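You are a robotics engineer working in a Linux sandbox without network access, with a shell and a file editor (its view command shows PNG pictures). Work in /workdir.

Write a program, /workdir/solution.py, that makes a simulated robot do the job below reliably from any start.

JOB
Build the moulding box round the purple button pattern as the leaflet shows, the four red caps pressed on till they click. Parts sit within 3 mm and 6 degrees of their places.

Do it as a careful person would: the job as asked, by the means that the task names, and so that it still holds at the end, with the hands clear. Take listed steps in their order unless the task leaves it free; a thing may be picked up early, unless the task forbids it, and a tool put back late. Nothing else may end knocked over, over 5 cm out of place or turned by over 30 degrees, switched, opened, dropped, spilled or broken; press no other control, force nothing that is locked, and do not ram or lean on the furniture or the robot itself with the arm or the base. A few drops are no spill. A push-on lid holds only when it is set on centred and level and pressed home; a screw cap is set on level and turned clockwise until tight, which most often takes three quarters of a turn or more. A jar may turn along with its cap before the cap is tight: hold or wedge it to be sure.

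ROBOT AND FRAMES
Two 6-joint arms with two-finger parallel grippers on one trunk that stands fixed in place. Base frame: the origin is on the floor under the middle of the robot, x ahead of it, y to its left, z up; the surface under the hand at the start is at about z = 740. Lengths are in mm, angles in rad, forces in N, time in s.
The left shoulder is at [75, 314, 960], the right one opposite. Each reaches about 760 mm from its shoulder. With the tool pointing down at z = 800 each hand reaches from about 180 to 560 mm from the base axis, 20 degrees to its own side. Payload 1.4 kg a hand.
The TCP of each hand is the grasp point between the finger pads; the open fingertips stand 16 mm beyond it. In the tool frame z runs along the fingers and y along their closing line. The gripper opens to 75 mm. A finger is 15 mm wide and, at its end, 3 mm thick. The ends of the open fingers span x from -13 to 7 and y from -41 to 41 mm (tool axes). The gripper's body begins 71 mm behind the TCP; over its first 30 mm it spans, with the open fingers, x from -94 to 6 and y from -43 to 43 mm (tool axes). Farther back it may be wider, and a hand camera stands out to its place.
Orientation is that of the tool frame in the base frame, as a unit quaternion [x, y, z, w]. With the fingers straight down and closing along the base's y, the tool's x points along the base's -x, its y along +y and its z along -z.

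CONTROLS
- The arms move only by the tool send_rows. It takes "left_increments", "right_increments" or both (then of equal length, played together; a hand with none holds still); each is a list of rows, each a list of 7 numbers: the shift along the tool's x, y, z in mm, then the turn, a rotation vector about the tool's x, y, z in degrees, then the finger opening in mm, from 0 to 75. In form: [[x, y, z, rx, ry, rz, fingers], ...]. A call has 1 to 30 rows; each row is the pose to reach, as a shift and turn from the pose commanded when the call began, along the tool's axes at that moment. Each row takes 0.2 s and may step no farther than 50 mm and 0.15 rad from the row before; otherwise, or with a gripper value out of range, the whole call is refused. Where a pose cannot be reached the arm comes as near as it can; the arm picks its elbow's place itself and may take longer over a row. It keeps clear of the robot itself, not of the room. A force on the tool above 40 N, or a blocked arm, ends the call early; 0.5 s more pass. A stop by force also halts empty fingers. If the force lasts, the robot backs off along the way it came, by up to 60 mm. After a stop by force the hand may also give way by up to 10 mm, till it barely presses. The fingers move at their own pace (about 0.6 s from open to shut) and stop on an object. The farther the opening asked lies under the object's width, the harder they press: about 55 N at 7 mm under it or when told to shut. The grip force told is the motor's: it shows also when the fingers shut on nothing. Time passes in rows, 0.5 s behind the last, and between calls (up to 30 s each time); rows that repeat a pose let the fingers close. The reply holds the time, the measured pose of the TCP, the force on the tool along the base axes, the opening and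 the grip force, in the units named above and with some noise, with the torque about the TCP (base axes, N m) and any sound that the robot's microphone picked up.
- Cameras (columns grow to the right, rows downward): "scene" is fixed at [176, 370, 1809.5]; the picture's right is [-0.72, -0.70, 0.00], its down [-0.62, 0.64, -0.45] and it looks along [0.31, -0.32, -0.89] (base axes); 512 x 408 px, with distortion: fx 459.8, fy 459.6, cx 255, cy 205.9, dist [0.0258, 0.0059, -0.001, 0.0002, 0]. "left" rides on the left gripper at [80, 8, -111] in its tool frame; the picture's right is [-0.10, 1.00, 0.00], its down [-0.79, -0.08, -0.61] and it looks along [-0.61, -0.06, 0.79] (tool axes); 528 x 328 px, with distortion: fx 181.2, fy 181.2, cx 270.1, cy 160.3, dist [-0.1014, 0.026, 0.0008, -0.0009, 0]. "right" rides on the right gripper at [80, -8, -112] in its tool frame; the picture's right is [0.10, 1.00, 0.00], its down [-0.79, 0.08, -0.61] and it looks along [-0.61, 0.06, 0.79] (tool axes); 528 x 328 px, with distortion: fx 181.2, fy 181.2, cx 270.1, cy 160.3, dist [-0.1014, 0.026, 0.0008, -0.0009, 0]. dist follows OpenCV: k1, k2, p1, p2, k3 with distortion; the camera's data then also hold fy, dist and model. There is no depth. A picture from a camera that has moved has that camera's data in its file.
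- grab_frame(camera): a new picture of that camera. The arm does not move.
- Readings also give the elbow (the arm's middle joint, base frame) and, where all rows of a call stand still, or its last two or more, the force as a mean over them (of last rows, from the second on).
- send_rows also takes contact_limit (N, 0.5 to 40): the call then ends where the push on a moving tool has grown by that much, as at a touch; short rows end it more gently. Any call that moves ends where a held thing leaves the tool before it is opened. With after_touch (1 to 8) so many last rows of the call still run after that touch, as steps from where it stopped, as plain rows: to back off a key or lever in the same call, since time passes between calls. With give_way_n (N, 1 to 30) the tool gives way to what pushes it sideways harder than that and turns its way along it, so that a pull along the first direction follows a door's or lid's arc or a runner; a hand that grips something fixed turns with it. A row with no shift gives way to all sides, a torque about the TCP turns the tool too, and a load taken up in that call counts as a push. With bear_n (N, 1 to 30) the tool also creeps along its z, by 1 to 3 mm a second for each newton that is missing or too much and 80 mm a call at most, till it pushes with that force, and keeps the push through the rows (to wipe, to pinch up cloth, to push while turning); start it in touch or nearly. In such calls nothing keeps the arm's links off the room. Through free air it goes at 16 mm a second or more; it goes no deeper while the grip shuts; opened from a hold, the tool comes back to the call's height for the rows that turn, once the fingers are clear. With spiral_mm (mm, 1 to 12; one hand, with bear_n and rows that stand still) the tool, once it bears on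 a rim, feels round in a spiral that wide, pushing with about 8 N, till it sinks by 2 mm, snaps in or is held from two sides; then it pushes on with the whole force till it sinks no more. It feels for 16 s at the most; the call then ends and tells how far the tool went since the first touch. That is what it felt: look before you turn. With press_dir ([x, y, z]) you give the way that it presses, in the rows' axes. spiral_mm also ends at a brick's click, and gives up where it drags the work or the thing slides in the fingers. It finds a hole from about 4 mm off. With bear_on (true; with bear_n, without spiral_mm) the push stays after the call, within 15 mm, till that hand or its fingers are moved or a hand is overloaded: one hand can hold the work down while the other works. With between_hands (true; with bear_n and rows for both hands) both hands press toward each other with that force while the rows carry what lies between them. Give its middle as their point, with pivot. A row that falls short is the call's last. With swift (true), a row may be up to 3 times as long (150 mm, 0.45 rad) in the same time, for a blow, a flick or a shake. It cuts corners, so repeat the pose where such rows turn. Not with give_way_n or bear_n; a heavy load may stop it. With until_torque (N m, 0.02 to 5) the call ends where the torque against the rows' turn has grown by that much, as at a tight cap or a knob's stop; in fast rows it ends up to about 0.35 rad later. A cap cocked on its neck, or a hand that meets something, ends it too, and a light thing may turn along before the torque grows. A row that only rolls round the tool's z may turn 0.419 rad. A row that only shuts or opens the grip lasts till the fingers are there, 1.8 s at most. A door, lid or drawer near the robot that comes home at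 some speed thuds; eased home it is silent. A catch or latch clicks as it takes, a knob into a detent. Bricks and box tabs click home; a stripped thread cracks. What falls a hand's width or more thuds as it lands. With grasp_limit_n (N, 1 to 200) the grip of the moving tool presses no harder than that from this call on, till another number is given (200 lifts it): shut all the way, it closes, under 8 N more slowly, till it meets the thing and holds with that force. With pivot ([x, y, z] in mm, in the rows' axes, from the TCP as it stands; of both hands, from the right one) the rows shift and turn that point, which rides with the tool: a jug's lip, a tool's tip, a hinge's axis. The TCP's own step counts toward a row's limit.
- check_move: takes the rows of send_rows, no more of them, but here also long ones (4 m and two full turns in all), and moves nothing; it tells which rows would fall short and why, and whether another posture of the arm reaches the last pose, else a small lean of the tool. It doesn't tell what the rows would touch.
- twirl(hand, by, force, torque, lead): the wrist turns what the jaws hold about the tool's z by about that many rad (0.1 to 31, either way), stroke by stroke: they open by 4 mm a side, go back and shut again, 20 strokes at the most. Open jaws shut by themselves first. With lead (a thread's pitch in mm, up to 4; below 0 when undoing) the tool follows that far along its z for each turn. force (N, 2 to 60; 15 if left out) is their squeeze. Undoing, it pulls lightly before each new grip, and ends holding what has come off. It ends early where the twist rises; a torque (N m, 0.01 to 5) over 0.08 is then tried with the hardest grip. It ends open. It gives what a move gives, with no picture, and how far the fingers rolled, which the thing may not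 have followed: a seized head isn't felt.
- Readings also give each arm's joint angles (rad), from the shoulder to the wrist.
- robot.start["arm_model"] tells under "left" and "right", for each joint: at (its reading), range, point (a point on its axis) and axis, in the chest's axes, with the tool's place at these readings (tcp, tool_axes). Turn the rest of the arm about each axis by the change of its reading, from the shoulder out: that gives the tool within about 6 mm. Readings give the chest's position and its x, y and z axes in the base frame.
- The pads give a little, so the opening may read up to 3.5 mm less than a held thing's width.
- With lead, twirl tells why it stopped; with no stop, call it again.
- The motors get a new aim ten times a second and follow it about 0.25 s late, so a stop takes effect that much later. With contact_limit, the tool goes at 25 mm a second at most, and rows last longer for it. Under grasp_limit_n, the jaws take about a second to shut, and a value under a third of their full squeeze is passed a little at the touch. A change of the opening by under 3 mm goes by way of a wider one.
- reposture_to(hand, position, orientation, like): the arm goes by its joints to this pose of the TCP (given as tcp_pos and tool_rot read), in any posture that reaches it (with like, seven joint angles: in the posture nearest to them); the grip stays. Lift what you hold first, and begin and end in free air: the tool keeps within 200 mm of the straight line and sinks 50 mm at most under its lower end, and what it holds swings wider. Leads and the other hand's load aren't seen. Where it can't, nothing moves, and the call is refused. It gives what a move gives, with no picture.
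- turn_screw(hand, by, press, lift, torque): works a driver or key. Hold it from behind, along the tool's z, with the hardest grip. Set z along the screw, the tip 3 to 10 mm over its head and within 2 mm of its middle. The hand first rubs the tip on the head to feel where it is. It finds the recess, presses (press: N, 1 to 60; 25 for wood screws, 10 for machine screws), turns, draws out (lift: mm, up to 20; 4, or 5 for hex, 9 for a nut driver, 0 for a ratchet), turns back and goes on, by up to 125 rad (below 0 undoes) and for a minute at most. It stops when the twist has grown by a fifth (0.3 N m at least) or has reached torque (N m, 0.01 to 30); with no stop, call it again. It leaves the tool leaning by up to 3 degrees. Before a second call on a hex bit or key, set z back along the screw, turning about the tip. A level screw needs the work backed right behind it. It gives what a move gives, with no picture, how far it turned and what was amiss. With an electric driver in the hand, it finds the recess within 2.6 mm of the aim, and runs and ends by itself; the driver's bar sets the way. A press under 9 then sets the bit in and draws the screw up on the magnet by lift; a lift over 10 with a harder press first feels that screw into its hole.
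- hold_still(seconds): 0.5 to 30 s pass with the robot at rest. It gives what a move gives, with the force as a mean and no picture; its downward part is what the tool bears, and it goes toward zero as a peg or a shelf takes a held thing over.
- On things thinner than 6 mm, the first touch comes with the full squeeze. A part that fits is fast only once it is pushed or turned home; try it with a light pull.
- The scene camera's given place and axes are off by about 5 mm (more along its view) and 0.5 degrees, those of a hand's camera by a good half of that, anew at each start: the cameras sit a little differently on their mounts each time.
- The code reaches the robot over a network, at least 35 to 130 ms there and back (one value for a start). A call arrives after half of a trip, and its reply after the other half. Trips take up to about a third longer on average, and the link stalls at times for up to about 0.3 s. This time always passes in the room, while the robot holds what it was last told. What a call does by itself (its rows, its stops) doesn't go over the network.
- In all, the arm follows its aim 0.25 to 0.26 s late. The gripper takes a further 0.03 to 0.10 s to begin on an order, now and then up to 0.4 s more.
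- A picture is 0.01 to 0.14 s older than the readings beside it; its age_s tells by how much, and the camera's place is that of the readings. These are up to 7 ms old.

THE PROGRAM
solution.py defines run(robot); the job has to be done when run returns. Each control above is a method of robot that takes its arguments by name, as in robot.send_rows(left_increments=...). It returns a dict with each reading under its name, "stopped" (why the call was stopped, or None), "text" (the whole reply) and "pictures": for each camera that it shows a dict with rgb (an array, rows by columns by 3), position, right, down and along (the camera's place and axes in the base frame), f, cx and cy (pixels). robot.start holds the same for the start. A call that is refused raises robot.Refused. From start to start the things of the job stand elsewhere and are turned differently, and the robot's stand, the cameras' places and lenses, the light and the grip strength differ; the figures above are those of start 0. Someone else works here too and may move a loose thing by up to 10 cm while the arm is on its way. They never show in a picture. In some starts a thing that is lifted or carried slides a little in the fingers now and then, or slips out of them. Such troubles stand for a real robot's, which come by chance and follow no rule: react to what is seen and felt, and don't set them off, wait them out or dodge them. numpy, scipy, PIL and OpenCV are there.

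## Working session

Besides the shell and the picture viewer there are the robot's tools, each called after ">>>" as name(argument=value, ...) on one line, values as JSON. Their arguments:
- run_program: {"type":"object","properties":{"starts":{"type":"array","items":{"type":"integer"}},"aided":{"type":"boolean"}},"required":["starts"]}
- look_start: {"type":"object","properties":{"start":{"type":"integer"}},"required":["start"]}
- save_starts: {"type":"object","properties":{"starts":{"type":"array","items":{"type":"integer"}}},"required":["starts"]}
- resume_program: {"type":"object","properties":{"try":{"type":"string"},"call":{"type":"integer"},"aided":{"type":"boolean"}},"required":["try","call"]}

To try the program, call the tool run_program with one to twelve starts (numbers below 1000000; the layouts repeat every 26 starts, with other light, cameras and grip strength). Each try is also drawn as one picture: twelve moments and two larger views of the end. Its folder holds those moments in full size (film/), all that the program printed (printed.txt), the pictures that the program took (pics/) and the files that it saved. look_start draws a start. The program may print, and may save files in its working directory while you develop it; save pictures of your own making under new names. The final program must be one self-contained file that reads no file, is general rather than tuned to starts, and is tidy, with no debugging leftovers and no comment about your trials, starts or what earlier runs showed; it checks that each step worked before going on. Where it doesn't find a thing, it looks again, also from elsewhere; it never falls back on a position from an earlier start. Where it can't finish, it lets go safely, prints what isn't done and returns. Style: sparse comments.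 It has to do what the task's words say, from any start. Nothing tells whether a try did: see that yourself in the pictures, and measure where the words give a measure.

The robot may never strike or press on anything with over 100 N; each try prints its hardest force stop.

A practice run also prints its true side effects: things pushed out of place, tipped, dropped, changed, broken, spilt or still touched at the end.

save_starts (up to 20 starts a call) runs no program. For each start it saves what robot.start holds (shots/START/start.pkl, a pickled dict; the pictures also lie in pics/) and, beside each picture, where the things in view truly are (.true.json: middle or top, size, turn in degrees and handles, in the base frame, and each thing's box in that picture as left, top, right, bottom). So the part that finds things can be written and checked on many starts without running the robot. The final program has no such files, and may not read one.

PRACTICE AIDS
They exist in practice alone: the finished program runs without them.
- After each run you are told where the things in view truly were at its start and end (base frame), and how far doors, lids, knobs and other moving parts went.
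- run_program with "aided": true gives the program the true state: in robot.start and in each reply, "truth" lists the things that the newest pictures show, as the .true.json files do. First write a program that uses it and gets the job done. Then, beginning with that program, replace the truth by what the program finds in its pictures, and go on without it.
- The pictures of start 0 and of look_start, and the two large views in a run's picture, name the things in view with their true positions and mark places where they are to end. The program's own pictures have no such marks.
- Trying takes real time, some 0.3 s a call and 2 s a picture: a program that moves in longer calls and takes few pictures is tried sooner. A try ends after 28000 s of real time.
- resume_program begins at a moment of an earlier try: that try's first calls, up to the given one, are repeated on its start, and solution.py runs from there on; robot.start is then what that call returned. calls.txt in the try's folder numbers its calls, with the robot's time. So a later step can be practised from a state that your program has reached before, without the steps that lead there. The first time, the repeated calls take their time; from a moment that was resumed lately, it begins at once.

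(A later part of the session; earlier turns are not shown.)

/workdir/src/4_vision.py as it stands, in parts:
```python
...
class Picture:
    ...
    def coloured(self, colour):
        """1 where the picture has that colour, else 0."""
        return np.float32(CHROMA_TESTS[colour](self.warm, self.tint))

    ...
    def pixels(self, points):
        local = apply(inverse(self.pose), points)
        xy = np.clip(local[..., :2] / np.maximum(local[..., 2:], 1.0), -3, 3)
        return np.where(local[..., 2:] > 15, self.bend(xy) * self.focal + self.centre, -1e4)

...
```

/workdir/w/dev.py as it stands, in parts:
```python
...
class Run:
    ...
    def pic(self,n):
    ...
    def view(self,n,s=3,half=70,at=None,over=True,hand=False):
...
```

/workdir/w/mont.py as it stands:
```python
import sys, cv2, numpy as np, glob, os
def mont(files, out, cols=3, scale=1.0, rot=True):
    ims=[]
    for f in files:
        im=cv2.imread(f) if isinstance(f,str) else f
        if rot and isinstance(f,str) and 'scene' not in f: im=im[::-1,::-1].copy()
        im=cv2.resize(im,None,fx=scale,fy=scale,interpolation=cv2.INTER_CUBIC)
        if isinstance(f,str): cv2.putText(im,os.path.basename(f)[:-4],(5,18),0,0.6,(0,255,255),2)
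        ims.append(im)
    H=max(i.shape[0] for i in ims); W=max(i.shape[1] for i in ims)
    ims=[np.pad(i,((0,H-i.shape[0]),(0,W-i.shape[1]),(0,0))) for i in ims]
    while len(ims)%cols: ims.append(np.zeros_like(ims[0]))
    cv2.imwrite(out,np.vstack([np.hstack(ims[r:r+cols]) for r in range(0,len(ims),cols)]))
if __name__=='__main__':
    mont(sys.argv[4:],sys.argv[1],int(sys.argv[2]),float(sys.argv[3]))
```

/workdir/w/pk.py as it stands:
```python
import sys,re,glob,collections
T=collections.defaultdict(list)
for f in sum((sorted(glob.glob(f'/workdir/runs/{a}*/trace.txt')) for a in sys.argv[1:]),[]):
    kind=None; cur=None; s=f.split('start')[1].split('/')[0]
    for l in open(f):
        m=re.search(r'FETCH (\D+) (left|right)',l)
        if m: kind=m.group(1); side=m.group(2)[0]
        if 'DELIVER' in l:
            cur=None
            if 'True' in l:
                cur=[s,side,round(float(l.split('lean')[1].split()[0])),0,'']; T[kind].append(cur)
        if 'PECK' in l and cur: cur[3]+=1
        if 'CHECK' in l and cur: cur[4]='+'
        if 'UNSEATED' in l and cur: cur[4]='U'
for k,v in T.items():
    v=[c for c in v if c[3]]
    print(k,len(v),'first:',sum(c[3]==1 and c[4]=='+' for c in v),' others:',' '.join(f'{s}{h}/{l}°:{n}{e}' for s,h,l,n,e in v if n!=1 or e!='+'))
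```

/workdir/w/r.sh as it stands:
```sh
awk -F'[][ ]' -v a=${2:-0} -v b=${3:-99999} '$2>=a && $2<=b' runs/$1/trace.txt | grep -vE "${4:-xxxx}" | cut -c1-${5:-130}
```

>>> run_program(starts=[122,115,118,119,121,124,125,129,105,112])

```text
start 122: the program ran to its end; ended at 1093 s after 720 calls; force stops 0; side effects: none; picture: runs/029_start122/film.png
truly, at the start (base frame, mm): purple button pattern middle [452.0, 155.0, 758.0], turned 17.0 degrees; green locating cone middle [512.0, 245.0, 759.0], turned -9.0 degrees; notched mould wall middle [645.0, 175.0, 773.0], turned -90.0 degrees; short mould wall middle [525.0, 175.0, 773.0], turned -90.0 degrees; green locating cone middle [504.0, -63.0, 759.0], turned -115.0 degrees; notched mould wall middle [705.0, 175.0, 773.0], turned -90.0 degrees; short mould wall middle [585.0, 175.0, 773.0], turned -90.0 degrees; grey sprue bridge middle [703.0, -461.0, 755.0], turned 21.0 degrees; yellow sprue pin middle [492.0, -310.0, 784.0], turned 57.0 degrees; red post cap middle [551.0, -378.0, 756.0], turned 5.0 degrees; red post cap middle [537.0, -212.0, 756.0], turned -167.0 degrees; red post cap middle [702.0, -318.0, 756.0], turned -40.0 degrees; red post cap middle [409.0, -245.0, 753.0], turned 8.0 degrees; slotted mould base middle [615.0, -70.0, 786.0], turned -90.0 degrees; mould work board middle [680.0, -70.0, 757.0], turned -90.0 degrees
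truly, at the end (base frame, mm): purple button pattern middle [615.0, -70.0, 773.0], turned -90.0 degrees; notched mould wall middle [667.0, -70.0, 793.0], turned -90.0 degrees; short mould wall middle [615.0, -138.0, 793.0], turned 180.0 degrees; notched mould wall middle [563.0, -69.0, 793.0], turned -90.0 degrees; short mould wall middle [615.0, -2.0, 793.0], turned 0.0 degrees; grey sprue bridge middle [616.0, -70.0, 816.0], turned 90.0 degrees; yellow sprue pin middle [617.0, -69.0, 816.0], turned 63.0 degrees; red post cap middle [667.0, -2.0, 824.0], turned -43.0 degrees; red post cap middle [667.0, -138.0, 824.0], turned 110.0 degrees; red post cap middle [563.0, -2.0, 824.0], turned -43.0 degrees; red post cap middle [563.0, -138.0, 824.0], turned -75.0 degrees
The moulding box is built.
cpu 93 calls 720

start 115: the program ran to its end; ended at 883 s after 620 calls; force stops 0; side effects: none; picture: runs/029_start115/film.png
truly, at the start (base frame, mm): purple button pattern middle [315.0, -20.0, 758.0], turned -90.0 degrees; green locating cone middle [253.0, -147.0, 750.0], turned -173.0 degrees; notched mould wall middle [495.0, 225.0, 773.0], turned -90.0 degrees; short mould wall middle [375.0, 225.0, 773.0], turned -90.0 degrees; green locating cone middle [456.0, -215.0, 759.0], turned -134.0 degrees; notched mould wall middle [555.0, 225.0, 773.0], turned -90.0 degrees; short mould wall middle [435.0, 225.0, 773.0], turned -90.0 degrees; grey sprue bridge middle [498.0, -340.0, 757.0], turned 6.0 degrees; yellow sprue pin middle [344.0, -384.0, 784.0], turned -14.0 degrees; red post cap middle [563.0, -188.0, 756.0], turned -64.0 degrees; red post cap middle [390.0, -369.0, 756.0], turned -171.0 degrees; red post cap middle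 [298.0, -158.0, 756.0], turned -75.0 degrees; red post cap middle [569.0, -329.0, 756.0], turned 80.0 degrees; slotted mould base middle [465.0, -20.0, 786.0], turned -90.0 degrees; mould work board middle [530.0, -20.0, 757.0], turned -90.0 degrees; mould leaflet middle [694.0, -20.0, 882.0], turned -90.0 degrees
truly, at the end (base frame, mm): purple button pattern middle [466.0, -20.0, 773.0], turned -90.0 degrees; green locating cone middle [465.0, -73.0, 779.0], turned 110.0 degrees; notched mould wall middle [517.0, -20.0, 793.0], turned -90.0 degrees; short mould wall middle [465.0, -88.0, 793.0], turned 0.0 degrees; notched mould wall middle [413.0, -20.0, 793.0], turned 90.0 degrees; short mould wall middle [466.0, 49.0, 793.0], turned -180.0 degrees; grey sprue bridge middle [465.0, -21.0, 816.0], turned 90.0 degrees; yellow sprue pin middle [465.0, -20.0, 816.0], turned 41.0 degrees; red post cap middle [413.0, -87.0, 824.0], turned 123.0 degrees; red post cap middle [517.0, -87.0, 824.0], turned 151.0 degrees; red post cap middle [517.0, 49.0, 824.0], turned -40.0 degrees; red post cap middle [413.0, 49.0, 824.0], turned 127.0 degrees
The moulding box is built.
cpu 84 calls 620

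start 118: the program ran to its end; ended at 824 s after 566 calls; force stops 0; side effects: none; picture: runs/029_start118/film.png
truly, at the start (base frame, mm): purple button pattern middle [345.0, 46.0, 758.0], turned -148.0 degrees; green locating cone middle [406.0, 246.0, 759.0], turned -97.0 degrees; notched mould wall middle [545.0, 175.0, 773.0], turned -90.0 degrees; short mould wall middle [425.0, 175.0, 773.0], turned -90.0 degrees; green locating cone middle [400.0, -208.0, 759.0], turned -65.0 degrees; notched mould wall middle [605.0, 175.0, 773.0], turned -90.0 degrees; short mould wall middle [485.0, 175.0, 773.0], turned -90.0 degrees; grey sprue bridge middle [605.0, -387.0, 757.0], turned 178.0 degrees; yellow sprue pin middle [329.0, -390.0, 784.0], turned -58.0 degrees; red post cap middle [310.0, -152.0, 754.0], turned 153.0 degrees; red post cap middle [322.0, -308.0, 756.0], turned -13.0 degrees; red post cap middle [399.0, -247.0, 756.0], turned 95.0 degrees; red post cap middle [399.0, -446.0, 753.0], turned -138.0 degrees; slotted mould base middle [515.0, -70.0, 786.0], turned -90.0 degrees; mould work board middle [580.0, -70.0, 757.0], turned -90.0 degrees
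truly, at the end (base frame, mm): purple button pattern middle [515.0, -69.0, 773.0], turned -90.0 degrees; green locating cone middle [515.0, -16.0, 779.0], turned 141.0 degrees; notched mould wall middle [567.0, -69.0, 793.0], turned -90.0 degrees; short mould wall middle [515.0, -138.0, 793.0], turned -180.0 degrees; green locating cone middle [515.0, -122.0, 779.0], turned -147.0 degrees; notched mould wall middle [463.0, -69.0, 793.0], turned -90.0 degrees; short mould wall middle [516.0, -1.0, 793.0], turned 0.0 degrees; grey sprue bridge middle [514.0, -69.0, 816.0], turned -90.0 degrees; yellow sprue pin middle [515.0, -68.0, 816.0], turned -21.0 degrees; red post cap middle [567.0, -1.0, 824.0], turned -65.0 degrees; red post cap middle [463.0, -137.0, 824.0], turned -146.0 degrees; red post cap middle [463.0, -1.0, 824.0], turned 88.0 degrees; red post cap middle [567.0, -137.0, 824.0], turned -23.0 degrees
The moulding box is built.
cpu 71 calls 566

start 119: the program ran to its end; ended at 816 s after 590 calls; force stops 0; side effects: none; picture: runs/029_start119/film.png
truly, at the start (base frame, mm): purple button pattern middle [286.0, 188.0, 758.0], turned -63.0 degrees; green locating cone middle [313.0, 39.0, 759.0], turned 147.0 degrees; notched mould wall middle [495.0, 275.0, 773.0], turned -90.0 degrees; short mould wall middle [375.0, 275.0, 773.0], turned -90.0 degrees; green locating cone middle [407.0, 165.0, 759.0], turned -157.0 degrees; notched mould wall middle [555.0, 275.0, 773.0], turned -90.0 degrees; short mould wall middle [435.0, 275.0, 773.0], turned -90.0 degrees; grey sprue bridge middle [295.0, -83.0, 759.0], turned 155.0 degrees; yellow sprue pin middle [520.0, -291.0, 784.0], turned -97.0 degrees; red post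 cap middle [413.0, -116.0, 756.0], turned -172.0 degrees; red post cap middle [468.0, -286.0, 756.0], turned 177.0 degrees; red post cap middle [441.0, -234.0, 756.0], turned 18.0 degrees; red post cap middle [481.0, -346.0, 753.0], turned -22.0 degrees; slotted mould base middle [465.0, 30.0, 786.0], turned -90.0 degrees; mould work board middle [530.0, 30.0, 757.0], turned -90.0 degrees; mould leaflet middle [694.0, 30.0, 882.0], turned -90.0 degrees
truly, at the end (base frame, mm): purple button pattern middle [465.0, 30.0, 773.0], turned -90.0 degrees; green locating cone middle [465.0, -23.0, 779.0], turned -49.0 degrees; notched mould wall middle [517.0, 30.0, 793.0], turned -90.0 degrees; short mould wall middle [465.0, 98.0, 793.0], turned 0.0 degrees; green locating cone middle [465.0, 84.0, 779.0], turned -130.0 degrees; notched mould wall middle [413.0, 30.0, 793.0], turned 90.0 degrees; short mould wall middle [465.0, -38.0, 793.0], turned 180.0 degrees; grey sprue bridge middle [465.0, 29.0, 815.0], turned -90.0 degrees; yellow sprue pin middle [465.0, 30.0, 816.0], turned -93.0 degrees; red post cap middle [517.0, 98.0, 824.0], turned -115.0 degrees; red post cap middle [413.0, 98.0, 824.0], turned -121.0 degrees; red post cap middle [413.0, -38.0, 824.0], turned 68.0 degrees; red post cap middle [517.0, -38.0, 824.0], turned 45.0 degrees
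The moulding box is built.
cpu 67 calls 590

start 121: the program ran to its end; ended at 1043 s after 700 calls; force stops 0; side effects: none; picture: runs/029_start121/film.png
truly, at the start (base frame, mm): purple button pattern middle [412.0, 265.0, 758.0], turned -83.0 degrees; green locating cone middle [621.0, 205.0, 759.0], turned 150.0 degrees; notched mould wall middle [595.0, 325.0, 773.0], turned -90.0 degrees; short mould wall middle [475.0, 325.0, 773.0], turned -90.0 degrees; green locating cone middle [423.0, 97.0, 759.0], turned -60.0 degrees; notched mould wall middle [655.0, 325.0, 773.0], turned -90.0 degrees; short mould wall middle [535.0, 325.0, 773.0], turned -90.0 degrees; grey sprue bridge middle [522.0, -174.0, 759.0], turned 91.0 degrees; yellow sprue pin middle [373.0, -41.0, 784.0], turned -113.0 degrees; red post cap middle [407.0, -160.0, 756.0], turned -105.0 degrees; red post cap middle [574.0, -286.0, 756.0], turned -58.0 degrees; red post cap middle [607.0, -57.0, 756.0], turned -177.0 degrees; red post cap middle [645.0, -163.0, 756.0], turned -114.0 degrees; slotted mould base middle [565.0, 80.0, 786.0], turned -90.0 degrees; mould work board middle [630.0, 80.0, 757.0], turned -90.0 degrees
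truly, at the end (base frame, mm): purple button pattern middle [565.0, 80.0, 773.0], turned -90.0 degrees; notched mould wall middle [617.0, 80.0, 793.0], turned -90.0 degrees; short mould wall middle [565.0, 148.0, 793.0], turned -180.0 degrees; notched mould wall middle [513.0, 79.0, 793.0], turned -90.0 degrees; short mould wall middle [566.0, 12.0, 793.0], turned -180.0 degrees; grey sprue bridge middle [553.0, 73.0, 822.0], turned 91.0 degrees; yellow sprue pin middle [373.0, -41.0, 784.0], turned -113.0 degrees; red post cap middle [617.0, 148.0, 824.0], turned -65.0 degrees; red post cap middle [513.0, 148.0, 824.0], turned -40.0 degrees; red post cap middle [617.0, 12.0, 824.0], turned -148.0 degrees; red post cap middle [513.0, 12.0, 824.0], turned -137.0 degrees
Stopped: the bridge would not go into its place
Not done: bridge, pin
cpu 109 calls 700

start 124: the program ran to its end; ended at 783 s after 560 calls; force stops 0; side effects: none; picture: runs/029_start124/film.png
truly, at the start (base frame, mm): purple button pattern middle [346.0, 66.0, 758.0], turned -63.0 degrees; green locating cone middle [361.0, 295.0, 759.0], turned 103.0 degrees; notched mould wall middle [545.0, 225.0, 773.0], turned -90.0 degrees; short mould wall middle [425.0, 225.0, 773.0], turned -90.0 degrees; green locating cone middle [618.0, -252.0, 759.0], turned 124.0 degrees; notched mould wall middle [605.0, 225.0, 773.0], turned -90.0 degrees; short mould wall middle [485.0, 225.0, 773.0], turned -90.0 degrees; grey sprue bridge middle [633.0, -331.0, 759.0], turned 117.0 degrees; yellow sprue pin middle [466.0, -387.0, 784.0], turned 1.0 degrees; red post cap middle [591.0, -184.0, 756.0], turned 129.0 degrees; red post cap middle [305.0, -158.0, 752.0],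 turned -56.0 degrees; red post cap middle [306.0, -240.0, 752.0], turned 59.0 degrees; red post cap middle [434.0, -153.0, 756.0], turned 10.0 degrees
truly, at the end (base frame, mm): purple button pattern middle [515.0, -19.0, 773.0], turned -90.0 degrees; notched mould wall middle [567.0, -20.0, 793.0], turned -90.0 degrees; short mould wall middle [515.0, -87.0, 793.0], turned 0.0 degrees; green locating cone middle [515.0, -73.0, 779.0], turned -140.0 degrees; notched mould wall middle [463.0, -20.0, 793.0], turned -90.0 degrees; short mould wall middle [515.0, 49.0, 793.0], turned 0.0 degrees; grey sprue bridge middle [514.0, -20.0, 815.0], turned 90.0 degrees; yellow sprue pin middle [514.0, -20.0, 815.0], turned -49.0 degrees; red post cap middle [463.0, 48.0, 824.0], turned 157.0 degrees; red post cap middle [567.0, 49.0, 824.0], turned 86.0 degrees; red post cap middle [463.0, -88.0, 824.0], turned -153.0 degrees; red post cap middle [567.0, -87.0, 824.0], turned -115.0 degrees
The moulding box is built.
cpu 77 calls 560

start 125: the program ran to its end; ended at 798 s after 568 calls; force stops 0; side effects: none; picture: runs/029_start125/film.png
truly, at the start (base frame, mm): purple button pattern middle [412.0, -203.0, 758.0], turned -78.0 degrees; green locating cone middle [383.0, 247.0, 759.0], turned -118.0 degrees; notched mould wall middle [595.0, 325.0, 773.0], turned -90.0 degrees; short mould wall middle [475.0, 325.0, 773.0], turned -90.0 degrees; green locating cone middle [565.0, 223.0, 759.0], turned -101.0 degrees; notched mould wall middle [655.0, 325.0, 773.0], turned -90.0 degrees; short mould wall middle [535.0, 325.0, 773.0], turned -90.0 degrees; grey sprue bridge middle [526.0, -284.0, 755.0], turned -173.0 degrees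; yellow sprue pin middle [449.0, -280.0, 784.0], turned -69.0 degrees; red post cap middle [648.0, -192.0, 756.0], turned 147.0 degrees; red post cap middle [590.0, -299.0, 752.0], turned 21.0 degrees; red post cap middle [356.0, 173.0, 752.0], turned 71.0 degrees; red post cap middle [537.0, -132.0, 756.0], turned -76.0 degrees
truly, at the end (base frame, mm): purple button pattern middle [565.0, 79.0, 773.0], turned -90.0 degrees; green locating cone middle [565.0, 133.0, 779.0], turned 2.0 degrees; notched mould wall middle [617.0, 79.0, 793.0], turned -90.0 degrees; short mould wall middle [565.0, 11.0, 793.0], turned 180.0 degrees; green locating cone middle [565.0, 26.0, 779.0], turned -133.0 degrees; notched mould wall middle [513.0, 79.0, 793.0], turned -90.0 degrees; short mould wall middle [565.0, 148.0, 793.0], turned -180.0 degrees; grey sprue bridge middle [564.0, 80.0, 815.0], turned -90.0 degrees; yellow sprue pin middle [564.0, 80.0, 816.0], turned -74.0 degrees; red post cap middle [513.0, 11.0, 824.0], turned 132.0 degrees; red post cap middle [617.0, 11.0, 824.0], turned 113.0 degrees; red post cap middle [513.0, 147.0, 824.0], turned 149.0 degrees; red post cap middle [617.0, 147.0, 824.0], turned -29.0 degrees
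The moulding box is built.
cpu 75 calls 568

start 129: the program ran to its end; ended at 880 s after 645 calls; force stops 0; side effects: none; picture: runs/029_start129/film.png
truly, at the start (base frame, mm): purple button pattern middle [405.0, 136.0, 758.0], turned -15.0 degrees; green locating cone middle [444.0, -182.0, 759.0], turned -35.0 degrees; notched mould wall middle [595.0, 225.0, 773.0], turned -90.0 degrees; short mould wall middle [475.0, 225.0, 773.0], turned -90.0 degrees; green locating cone middle [556.0, 123.0, 759.0], turned 169.0 degrees; notched mould wall middle [655.0, 225.0, 773.0], turned -90.0 degrees; short mould wall middle [535.0, 225.0, 773.0], turned -90.0 degrees; grey sprue bridge middle [703.0, -344.0, 757.0], turned -172.0 degrees; yellow sprue pin middle [390.0, -303.0, 784.0], turned -100.0 degrees; red post cap middle [514.0, -371.0, 756.0], turned 102.0 degrees; red post cap middle [629.0, -264.0, 756.0], turned 67.0 degrees; red post cap middle [636.0, -387.0, 756.0], turned -171.0 degrees; red post cap middle [443.0, -267.0, 756.0], turned 47.0 degrees
truly, at the end (base frame, mm): purple button pattern middle [565.0, -20.0, 773.0], turned -90.0 degrees; green locating cone middle [565.0, -72.0, 779.0], turned 119.0 degrees; notched mould wall middle [617.0, -20.0, 793.0], turned -90.0 degrees; short mould wall middle [565.0, -87.0, 793.0], turned 0.0 degrees; green locating cone middle [565.0, 34.0, 779.0], turned 116.0 degrees; notched mould wall middle [513.0, -20.0, 793.0], turned -90.0 degrees; short mould wall middle [565.0, 48.0, 793.0], turned 0.0 degrees; grey sprue bridge middle [564.0, -20.0, 815.0], turned -90.0 degrees; yellow sprue pin middle [565.0, -20.0, 816.0], turned -162.0 degrees; red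 post cap middle [617.0, -87.0, 824.0], turned 104.0 degrees; red post cap middle [513.0, -87.0, 824.0], turned 90.0 degrees; red post cap middle [617.0, 49.0, 824.0], turned -87.0 degrees; red post cap middle [513.0, 49.0, 824.0], turned 37.0 degrees
The moulding box is built.
cpu 80 calls 645

start 105: the program ran to its end; ended at 838 s after 626 calls; force stops 0; side effects: none; picture: runs/029_start105/film.png
truly, at the start (base frame, mm): purple button pattern middle [439.0, 219.0, 758.0], turned -3.0 degrees; green locating cone middle [487.0, -52.0, 759.0], turned -178.0 degrees; notched mould wall middle [645.0, 325.0, 773.0], turned -90.0 degrees; short mould wall middle [525.0, 325.0, 773.0], turned -90.0 degrees; green locating cone middle [460.0, -266.0, 759.0], turned 65.0 degrees; notched mould wall middle [705.0, 325.0, 773.0], turned -90.0 degrees; short mould wall middle [585.0, 325.0, 773.0], turned -90.0 degrees; grey sprue bridge middle [660.0, -293.0, 756.0], turned -115.0 degrees; yellow sprue pin middle [473.0, 115.0, 784.0], turned -47.0 degrees; red post cap middle [423.0, -137.0, 756.0], turned -174.0 degrees; red post cap middle [554.0, -78.0, 756.0], turned 75.0 degrees; red post cap middle [614.0, -186.0, 756.0], turned -90.0 degrees; red post cap middle [511.0, -279.0, 756.0], turned 93.0 degrees; slotted mould base middle [615.0, 80.0, 786.0], turned -90.0 degrees; mould work board middle [680.0, 80.0, 757.0], turned -90.0 degrees
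truly, at the end (base frame, mm): purple button pattern middle [615.0, 81.0, 773.0], turned -90.0 degrees; notched mould wall middle [667.0, 80.0, 793.0], turned -90.0 degrees; short mould wall middle [616.0, 13.0, 793.0], turned 180.0 degrees; notched mould wall middle [563.0, 80.0, 793.0], turned -90.0 degrees; short mould wall middle [616.0, 149.0, 793.0], turned 180.0 degrees; grey sprue bridge middle [614.0, 80.0, 815.0], turned -90.0 degrees; yellow sprue pin middle [614.0, 80.0, 816.0], turned -130.0 degrees; red post cap middle [667.0, 149.0, 824.0], turned -88.0 degrees; red post cap middle [667.0, 13.0, 824.0], turned 96.0 degrees; red post cap middle [563.0, 13.0, 824.0], turned -60.0 degrees; red post cap middle [563.0, 149.0, 824.0], turned 50.0 degrees
The moulding box is built.
cpu 85 calls 626

start 112: the program ran to its end; ended at 745 s after 541 calls; force stops 0; side effects: none; picture: runs/029_start112/film.png
truly, at the start (base frame, mm): purple button pattern middle [413.0, 187.0, 758.0], turned -105.0 degrees; green locating cone middle [406.0, 280.0, 759.0], turned -119.0 degrees; notched mould wall middle [595.0, 375.0, 773.0], turned -90.0 degrees; short mould wall middle [475.0, 375.0, 773.0], turned -90.0 degrees; green locating cone middle [520.0, -231.0, 759.0], turned -63.0 degrees; notched mould wall middle [655.0, 375.0, 773.0], turned -90.0 degrees; short mould wall middle [535.0, 375.0, 773.0], turned -90.0 degrees; grey sprue bridge middle [611.0, -205.0, 756.0], turned 165.0 degrees; yellow sprue pin middle [483.0, -153.0, 784.0], turned 63.0 degrees; red post cap middle [440.0, -34.0, 756.0], turned -153.0 degrees; red post cap middle [452.0, -100.0, 756.0], turned 94.0 degrees; red post cap middle [526.0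, -102.0, 756.0], turned 149.0 degrees; red post cap middle [649.0, -16.0, 756.0], turned -99.0 degrees; slotted mould base middle [565.0, 130.0, 786.0], turned -90.0 degrees; mould work board middle [630.0, 130.0, 757.0], turned -90.0 degrees
truly, at the end (base frame, mm): purple button pattern middle [565.0, 130.0, 773.0], turned -90.0 degrees; green locating cone middle [565.0, 183.0, 779.0], turned 54.0 degrees; notched mould wall middle [617.0, 131.0, 793.0], turned -90.0 degrees; short mould wall middle [565.0, 62.0, 793.0], turned -180.0 degrees; green locating cone middle [565.0, 76.0, 779.0], turned 57.0 degrees; notched mould wall middle [513.0, 130.0, 793.0], turned -90.0 degrees; short mould wall middle [565.0, 198.0, 793.0], turned -180.0 degrees; grey sprue bridge middle [564.0, 130.0, 815.0], turned 90.0 degrees; yellow sprue pin middle [564.0, 129.0, 816.0], turned 63.0 degrees; red post cap middle [617.0, 198.0, 824.0], turned -142.0 degrees; red post cap middle [617.0, 62.0, 824.0], turned 155.0 degrees; red post cap middle [513.0, 198.0, 824.0], turned -160.0 degrees; red post cap middle [513.0, 62.0, 824.0], turned -118.0 degrees
The moulding box is built.
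cpu 68 calls 541
```

```bash
cd /workdir; cp -r src w/src_029; python3 w/pk.py 029; n=$(grep '===== bridge' runs/029_start121/trace.txt | sed 's/\[\([0-9]*\).*/\1/'); sh w/r.sh 029_start121 $n 9999 "kick|settle" 160 | head -120
```

```text
pattern 10 first: 10  others: 
cone 20 first: 20  others: 
notched wall 21 first: 19  others: 115l/37°:1U 122l/49°:2+
short wall 20 first: 19  others: 129l/48°:2+
cap 40 first: 39  others: 105l/49°:3+
bridge 10 first: 7  others: 119l/12°:6+ 122r/48°:2+ 129r/42°:1U
pin 9 first: 9  others: 
[417 533s] look right q 0.94 535 [-0.15  0.1  -0.35 -0.07  0.07  0.1 ] sd [0.2  0.2  0.24 0.05 0.07 0.04]
[417 533s] CHECK cap 0.99 0.91 85 [0.32 0.01 0.98] [ 0.32  0.02  0.01  0.74 -0.64 -0.19] [2.01 1.89 1.89]
[417 533s] ===== bridge
[418 533s] found bridge [ -62.13 -263.3    12.01] 0.00
[418 533s] STUDY bridge [ -62.13 -263.3    12.01]
[421 539s] look right q 0.91 645 [0.12 0.19 0.43 0.07 0.06 0.03] sd [0.3  0.22 0.24 0.03 0.07 0.03]
[424 545s] look right q 0.89 544 [-0.11 -0.34  0.59  0.05 -0.12 -0.15] sd [0.16 0.27 0.29 0.04 0.06 0.04]
[424 545s]   identify bridge 3 0.72 [0.9  0.88] [ -42.61 -253.61   12.35] 0.48
[424 545s]   identify bridge 3 0.44 [0.64 0.74] [ -42.5  -253.22    8.68] 179.49
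[424 545s]   identify bridge 3 -0.13 [0.24 0.23] [ -38.5  -251.4    15.01] 90.00
[424 545s]   identify bridge 3 -0.14 [0.32 0.29] [ -39.86 -255.36   15.01] 90.00
[424 545s]   identify bridge 3 -0.07 [0.46 0.32] [ -62.13 -263.3    12.01] 0.00
[424 545s] FETCH bridge right 3.76 [ -42.61 -253.61   12.35] lean 47.55 opening 48 rise 29.37
[427 551s] look right q 0.92 636 [ 0.22  0.36  0.45  0.09  0.09 -0.11] sd [0.21 0.3  0.13 0.04 0.05 0.06]
[427 551s] locate bridge 2 0.92 [ 0.14 -0.02 -0.03 -0.1  -0.27  0.01] [ -42.53 -253.61   12.32] 0.31
[429 553s] look right q 0.89 571 [ 0.14  0.15  0.15  0.01 -0.02  0.02] sd [0.21 0.29 0.12 0.03 0.05 0.06]
[429 553s] locate bridge 2 0.88 [-0.09 -0.05 -0.05 -0.04  0.09 -0.08] [ -42.59 -253.64   12.28] 0.40
[432 556s] shut 0.75 29.30 30
[433 556s] look right q 0.90 569 [ 0.31 -0.16  0.32  0.01 -0.   -0.06] sd [0.31 0.47 0.15 0.03 0.06 0.1 ]
[433 556s] gauge 0.80 0.82 214 [-0.04 -0.05 -0.21 -0.42  0.38 -0.31]
[433 556s]   wide 0.81 0.71 212 [ 0.22 -0.05 -2.39 -0.18  2.91 -0.31]
[435 558s] look right q 0.92 591 [ 0.03 -0.22  0.04 -0.02  0.03 -0.05] sd [0.21 0.28 0.13 0.04 0.05 0.06]
[435 558s] gauge 0.80 0.78 270 [ 0.14  0.01 -1.15 -0.21  1.53 -0.22]
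[435 558s]   wide 0.82 0.82 264 [ 0.14 -0.05 -1.27 -0.31  1.69 -0.29]
[435 558s] DELIVER True [ 0.   0.  56.1] tilt 0.00 lean 49.40 depth 6.80
[436 564s] TEXT stopped in row 27 (right hand): the held thing left the tool; the commanded pose is now the measured one
[437 565s] DROPPED bridge [-14.86  -0.8   99.29]
[445 583s] look left q 0.93 472 [ 0.23 -0.48 -0.05 -0.05 -0.01  0.05] sd [0.25 0.25 0.27 0.07 0.08 0.05]
[452 600s] look right q 0.89 1033 [ 0.02  0.03  0.76  0.04  0.06 -0.04] sd [0.1  0.12 0.17 0.02 0.04 0.03]
[460 618s] look left q 0.94 421 [ 0.13  0.02  0.08 -0.01 -0.02 -0.  ] sd [0.26 0.25 0.27 0.06 0.07 0.04]
[463 622s] look left q 0.90 1192 [ 0.36  0.21  0.36  0.08  0.04 -0.07] sd [0.18 0.17 0.19 0.03 0.05 0.02]
[466 625s] look left q 0.93 749 [-0.12 -0.63  0.57 -0.07  0.02 -0.16] sd [0.27 0.31 0.34 0.04 0.06 0.03]
[469 628s] look left q 0.90 907 [0.04 0.51 0.39 0.16 0.06 0.05] sd [0.25 0.26 0.28 0.03 0.05 0.03]
[475 641s] look right q 0.87 533 [ 0.4  -0.1   0.2  -0.04 -0.03 -0.03] sd [0.23 0.35 0.36 0.05 0.06 0.05]
[478 644s] look right q 0.83 709 [ 0.17 -0.18  0.47 -0.05  0.04  0.02] sd [0.28 0.26 0.25 0.05 0.06 0.04]
[481 648s] look right q 0.87 424 [ 0.29  0.41 -0.51  0.2   0.01 -0.04] sd [0.33 0.37 0.33 0.05 0.06 0.05]
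[484 652s] look right q 0.90 556 [-0.03 -0.23  0.25 -0.1   0.04  0.01] sd [0.38 0.34 0.43 0.04 0.08 0.03]
[490 664s] look left q 0.94 1245 [ 0.05 -0.08  0.78  0.11  0.1  -0.08] sd [0.1  0.18 0.17 0.03 0.04 0.03]
[493 668s] look left q 0.89 1201 [ 0.04  0.08  0.12 -0.09  0.07 -0.04] sd [0.16 0.16 0.17 0.03 0.05 0.02]
[496 670s] look left q 0.89 1046 [ 0.17 -0.06  0.36  0.04 -0.01 -0.09] sd [0.16 0.23 0.21 0.03 0.05 0.03]
[499 674s] look left q 0.88 1020 [-0.01 -0.01  0.37  0.09  0.02  0.08] sd [0.19 0.22 0.22 0.03 0.05 0.03]
[506 688s] look right q 0.89 1049 [ 0.41 -0.65  0.16 -0.04  0.08 -0.12] sd [0.11 0.12 0.17 0.02 0.04 0.02]
[509 695s] look right q 0.91 497 [-0.55  0.15 -0.16 -0.02  0.04  0.01] sd [0.21 0.19 0.22 0.04 0.06 0.04]
[512 702s] look right q 0.87 629 [-0.27  0.42 -0.15  0.18  0.07  0.07] sd [0.2  0.35 0.33 0.05 0.06 0.04]
[515 707s] look right q 0.83 491 [ 0.32  0.11  0.04 -0.01  0.05  0.01] sd [0.39 0.27 0.34 0.06 0.07 0.05]
[521 720s] look left q 0.92 1378 [-0.03 -0.08  0.44  0.07  0.08 -0.12] sd [0.09 0.17 0.16 0.03 0.04 0.03]
[524 726s] look left q 0.92 870 [-0.08  0.26 -0.53  0.1   0.03 -0.03] sd [0.1  0.17 0.17 0.04 0.05 0.03]
[527 733s] look left q 0.93 874 [ 0.21 -0.24  0.53 -0.07  0.06 -0.12] sd [0.12 0.23 0.22 0.03 0.05 0.03]
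[530 738s] look left q 0.91 1087 [-0.04  0.47  0.17  0.06  0.03 -0.09] sd [0.15 0.25 0.19 0.05 0.04 0.03]
[537 753s] look right q 0.80 484 [ 0.32 -0.51  0.07 -0.13 -0.06  0.06] sd [0.28 0.27 0.33 0.07 0.08 0.05]
[540 758s] look right q 0.90 531 [-0.51  0.19 -0.48 -0.1   0.05 -0.14] sd [0.18 0.16 0.17 0.04 0.06 0.04]
[543 764s] look right q 0.87 719 [0.13 0.19 0.05 0.12 0.03 0.02] sd [0.17 0.18 0.23 0.03 0.05 0.03]
[546 769s] look right q 0.81 449 [-0.15  0.11  0.1   0.01  0.07 -0.04] sd [0.29 0.28 0.31 0.07 0.07 0.04]
[554 783s] look left q 0.92 559 [-0.14 -0.27  0.08 -0.07 -0.02  0.16] sd [0.24 0.26 0.27 0.07 0.08 0.04]
[557 787s] look left q 0.88 1104 [-0.05  0.17  0.01 -0.03  0.07  0.1 ] sd [0.19 0.17 0.19 0.03 0.05 0.02]
[560 791s] look left q 0.90 467 [-0.48 -0.52  0.07 -0.04  0.04 -0.15] sd [0.31 0.41 0.43 0.05 0.07 0.04]
[560 791s] found bridge [-280.1   335.19    0.  ] 180.00
[560 791s]   identify bridge 3 -0.11 [0.18] [-280.1   335.19    0.  ] 180.00
[560 791s]   identify bridge 3 -0.04 [0.31] [-274.42  360.4     3.5 ] 0.00
[560 791s]   identify bridge 3 -0.13 [0.16] [-284.37  337.29    6.5 ] 90.00
[560 791s]   identify bridge 6 -0.14 [0.19] [-280.1   335.19    0.  ] 180.00
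[560 791s]   identify bridge 6 -0.07 [0.34] [-274.42  360.4     3.5 ] 0.00
[560 791s]   identify bridge 6 -0.16 [0.3] [-284.37  337.29    6.5 ] 90.00
[560 791s] NO ROUTE [-280.1   335.19    0.  ]
[560 791s] STUDY bridge [-280.1   335.19    0.  ]
[563 796s] look left q 0.94 476 [-0.31  0.24  0.16  0.06 -0.03  0.07] sd [0.29 0.45 0.41 0.06 0.06 0.05]
[566 802s] look left q 0.95 308 [-0.27 -0.4   0.19 -0.04 -0.09 -0.06] sd [0.32 0.38 0.38 0.07 0.06 0.06]
[566 802s]   identify bridge 3 -0.11 [0.   0.07] [-325.31  317.72    0.  ] 180.00
[566 802s]   identify bridge 3 -0.04 [0.12 0.02] [-332.73  332.6     3.5 ] 0.00
[566 802s]   identify bridge 3 -0.13 [0.   0.06] [-327.88  319.89    6.5 ] 90.00
[566 802s]   identify bridge 3 -0.14 [0.05 0.1 ] [-280.1   335.19    0.  ] 180.00
[566 802s]   identify bridge 6 -0.14 [0.09 0.12] [-325.31  317.72    0.  ] 180.00
[566 802s]   identify bridge 6 -0.07 [0.04 0.09] [-332.73  332.6     3.5 ] 0.00
[566 802s]   identify bridge 6 -0.16 [0.04 0.01] [-327.88  319.89    6.5 ] 90.00
[566 802s]   identify bridge 6 -0.17 [0.06 0.26] [-280.1   335.19    0.  ] 180.00
[566 802s]   identify bridge 3 -0.18 [0.07 0.34] [-325.31  317.72    0.  ] 180.00
[566 802s]   identify bridge 3 -0.11 [0.13 0.16] [-332.73  332.6     3.5 ] 0.00
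[566 802s]   identify bridge 3 -0.20 [0.13 0.09] [-327.88  319.89    6.5 ] 90.00
[566 802s]   identify bridge 3 -0.21 [0.08 0.3 ] [-280.1   335.19    0.  ] 180.00
[566 802s]   identify bridge 9 -0.17 [0.08 0.14] [-325.31  317.72    0.  ] 180.00
[566 802s]   identify bridge 9 -0.10 [0.   0.17] [-332.73  332.6     3.5 ] 0.00
[566 802s]   identify bridge 9 -0.19 [0.03 0.43] [-327.88  319.89    6.5 ] 90.00
[566 802s]   identify bridge 9 -0.20 [0.08 0.17] [-280.1   335.19    0.  ] 180.00
[566 802s] NO ROUTE [-325.31  317.72    0.  ]
[566 802s] STUDY bridge [-325.31  317.72    0.  ]
[569 811s] look left q 0.94 426 [-0.3  -0.1   0.24  0.01 -0.1  -0.07] sd [0.32 0.47 0.43 0.06 0.06 0.05]
[572 817s] look left q 0.90 357 [-0.13 -0.32  0.14 -0.01 -0.07 -0.07] sd [0.33 0.42 0.44 0.07 0.06 0.06]
[572 817s]   identify bridge 3 -0.03 [0. 0.] [-380.32  378.97    3.5 ] 0.00
[572 817s]   identify bridge 3 -0.12 [0.03 0.  ] [-355.66  294.82    0.  ] 180.00
[572 817s]   identify bridge 3 -0.13 [0.09 0.  ] [-325.31  317.72    0.  ] 180.00
[572 817s]   identify bridge 6 -0.06 [0. 0.] [-380.32  378.97    3.5 ] 0.00
[572 817s]   identify bridge 6 -0.15 [0.05 0.02] [-355.66  294.82    0.  ] 180.00
[572 817s]   identify bridge 6 -0.16 [0.01 0.31] [-325.31  317.72    0.  ] 180.00
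[572 817s]   identify bridge 3 -0.10 [0. 0.] [-380.32  378.97    3.5 ] 0.00
[572 817s]   identify bridge 3 -0.19 [0.11 0.  ] [-355.66  294.82    0.  ] 180.00
[572 817s]   identify bridge 3 -0.02 [0.04 0.7 ] [-325.31  317.72    0.  ] 180.00
[572 817s]   identify bridge 9 -0.09 [0.   0.01] [-380.32  378.97    3.5 ] 0.00
[572 817s]   identify bridge 9 -0.18 [0.01 0.4 ] [-355.66  294.82    0.  ] 180.00
[572 817s]   identify bridge 9 -0.19 [0.03 0.39] [-325.31  317.72    0.  ] 180.00
[572 817s] FETCH bridge left 14.42 [-380.32  378.97    3.5 ] lean 36.00 opening 48 rise 29.12
[576 828s] look left q 1.00 220 [-0.6  -0.   -0.06 -0.06 -0.05  0.  ] sd [0.38 0.47 0.5  0.08 0.08 0.07]
[576 828s] locate bridge 0 0.00 [0. 0. 0. 0. 0. 0.] [-380.32  378.97    3.5 ] 0.00
[576 828s] locate bridge 0 0.13 [0. 0. 0. 0. 0. 0.] [-380.32  378.97    3.5 ] 0.00
[576 828s] locate bridge 0 0.13 [0. 0. 0. 0. 0. 0.] [-380.32  378.97    3.5 ] 0.00
[576 828s] locate bridge 0 0.00 [0. 0. 0. 0. 0. 0.] [-380.32  378.97    3.5 ] 0.00
[576 828s]   colour 0.79 0.15
[576 828s] STUDY bridge [-380.32  378.97    3.5 ]
[579 835s] look left q 1.00 244 [-0.21  0.07  0.11  0.03 -0.06 -0.04] sd [0.33 0.47 0.47 0.09 0.06 0.06]
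[580 837s] TEXT left hand out of reach, approached as far as the arm can: row 7 (row 7: the arm would meet the robot's body; short by 5.0 mm and 0.052 rad)
[582 838s] look left q 1.00 94 [ 0.02  0.04 -0.03  0.03 -0.01 -0.04] sd [0.36 0.45 0.47 0.09 0.07 0.07]
[582 838s]   identify bridge 3 -0.03 [0. 0.] [-423.06  355.52    3.5 ] 0.00
[582 838s]   identify bridge 3 -0.12 [0. 0.] [-417.48  358.14    0.  ] 180.00
[582 838s]   identify bridge 3 -0.13 [0. 0.] [-420.83  357.05    6.5 ] 90.00
[582 838s]   identify bridge 3 -0.14 [0.   0.03] [-414.29  350.46    6.5 ] 90.00
[582 838s]   identify bridge 3 -0.07 [0. 0.] [-380.32  378.97    3.5 ] 0.00
[582 838s]   identify bridge 6 -0.06 [0.   0.11] [-423.06  355.52    3.5 ] 0.00
[582 838s]   identify bridge 6 -0.15 [0.   0.12] [-417.48  358.14    0.  ] 180.00
[582 838s]   identify bridge 6 -0.16 [0.   0.02] [-420.83  357.05    6.5 ] 90.00
[582 838s]   identify bridge 6 -0.17 [0.   0.01] [-414.29  350.46    6.5 ] 90.00
[582 838s]   identify bridge 6 -0.10 [0.05 0.  ] [-380.32  378.97    3.5 ] 0.00
```

View /workdir/runs/029_start121/film.png

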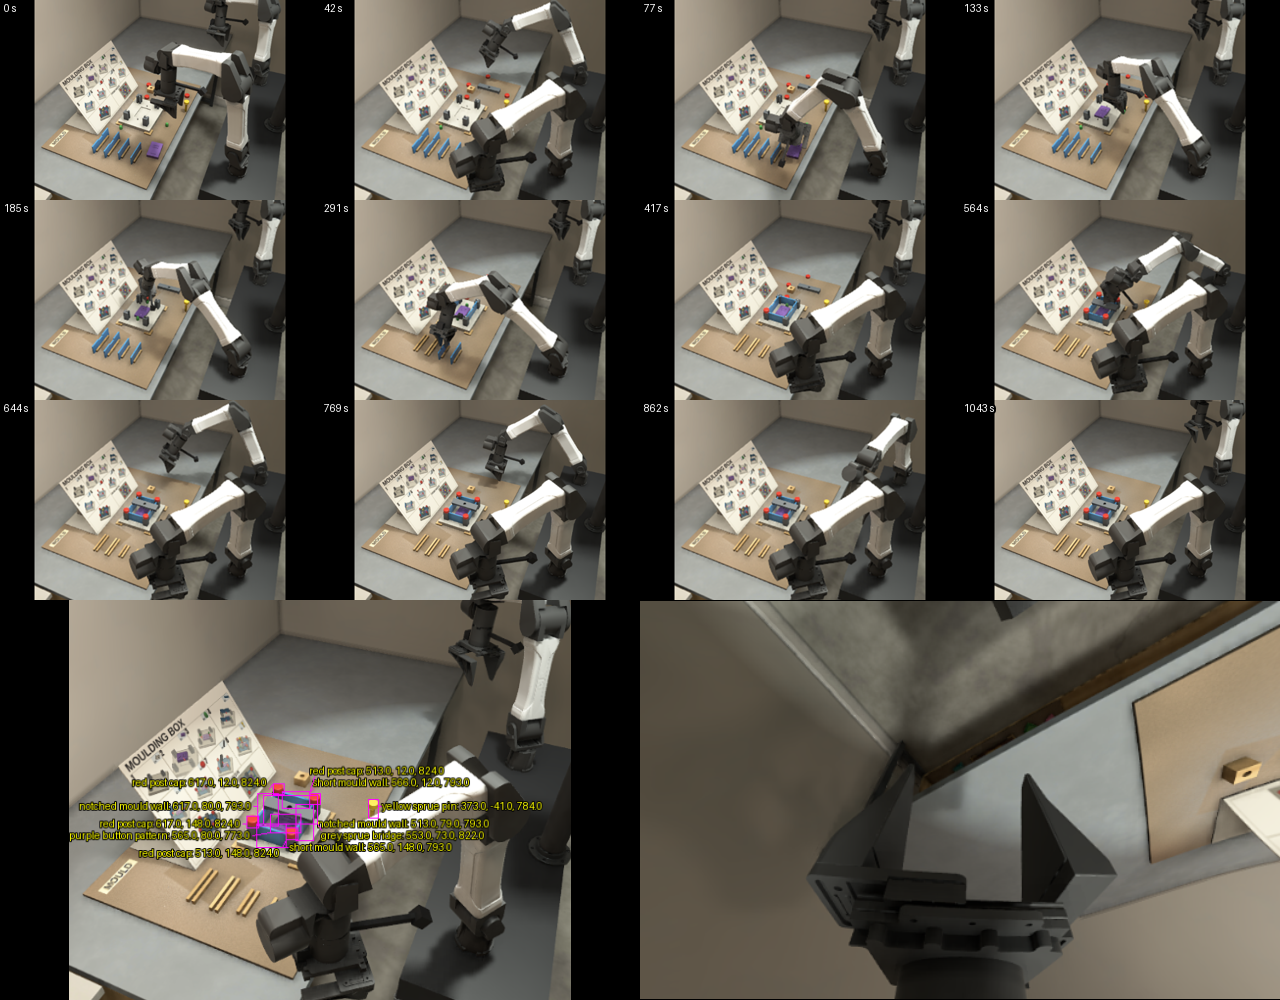

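```bash
cd /workdir; grep -c -E "DROPPED" runs/029*/trace.txt | tr '\n' ' '; echo; grep -E "SLID|gone|UNSEATED|NO ROUTE|unfitted|HANDOVER" runs/029*/trace.txt | grep -v start121 | cut -c9-150; cat w/d2.py; cat > w/t.py <<'E'
exec(open('/workdir/w/dev.py').read())
R=Run('029_start121'); ims=[]
for n in (445,452,463,490):
    ims.append(R.view(n,2,100,[0,0,50],False))
    p=R.pic(n); m=p.coloured('grey'); p.raw=p.raw*0.5+m[...,None]*np.float32([0,120,0])
    im=cv2.resize(np.uint8(p.raw),None,fx=2,fy=2); ims.append(cv2.getRectSubPix(im,(400,400),tuple(float(round(v)) for v in p.pixels(np.array([0,0,50.]))*2))[::-1,::-1,::-1].copy())
mont(ims,'/workdir/w/a.png',4)
E
python3 w/t.py
```

```text
runs/029_start105/trace.txt:0 runs/029_start112/trace.txt:1 runs/029_start115/trace.txt:0 runs/029_start118/trace.txt:0 runs/029_start119/trace.txt:0 runs/029_start121/trace.txt:1 runs/029_start122/trace.txt:0 runs/029_start124/trace.txt:1 runs/029_start125/trace.txt:0 runs/029_start129/trace.txt:0 
_start105/trace.txt:[95 156s]   unfitted 0.29 976
_start105/trace.txt:[100 163s]   unfitted 0.25 951
_start105/trace.txt:[109 177s]   unfitted 0.02 1069
_start105/trace.txt:[117 186s]   unfitted 0.25 810
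_start115/trace.txt:[82 129s] gone cone [  -9.   -195.06    9.97]
_start115/trace.txt:[200 314s] UNSEATED
_start118/trace.txt:[301 442s] gone cap [-115.2  -376.29    3.25]
_start118/trace.txt:[362 529s] SLID [ 2.82 -0.78 -3.28  6.35 17.16 -0.02]
_start122/trace.txt:[657 995s] SLID [ 6.81  0.04  1.95 -1.73  0.6  -0.1 ]
_start124/trace.txt:[350 482s] gone cap [ -80.97 -132.96    6.97]
_start125/trace.txt:[48 95s] gone pattern [-152.64 -282.89    8.1 ]
_start129/trace.txt:[370 500s] gone cap [ -51.05 -350.7     6.99]
_start129/trace.txt:[522 707s] UNSEATED


def _build(self):
    self.orient(); self.survey()
    rng = np.random.default_rng(int(abs(self.robot.start['left_tcp_pos'][0] * 1000 + self.robot.start['pictures']['left']['rgb'].sum())))
    name, seat = STEPS[rng.choice([3, 4, 4, 5, 6])]
    for _ in range(5):
        route = next_route(self.arms, self.bench, self.loose(name), seat)
        if not route.part.sure: self.study(route.part)
        elif arm := self.fetch(route): break
    offset = np.r_[rng.uniform(-25, 15), rng.uniform(-90, 0), 70]
    arm.travel(shifted(arm.tool(), offset), self.bench.ground())
    note('TOSS', name, offset)
    arm.send([arm.command], 75)
    other = [p for p in self.bench.parts if p.kind.name == name][0]
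    other.seat = np.eye(4)
    self.recover()
    checkpoint(self)
    self.fill(name, seat)
    print('FILLED', name)
Job.build = _build
BUDGET = 260
```

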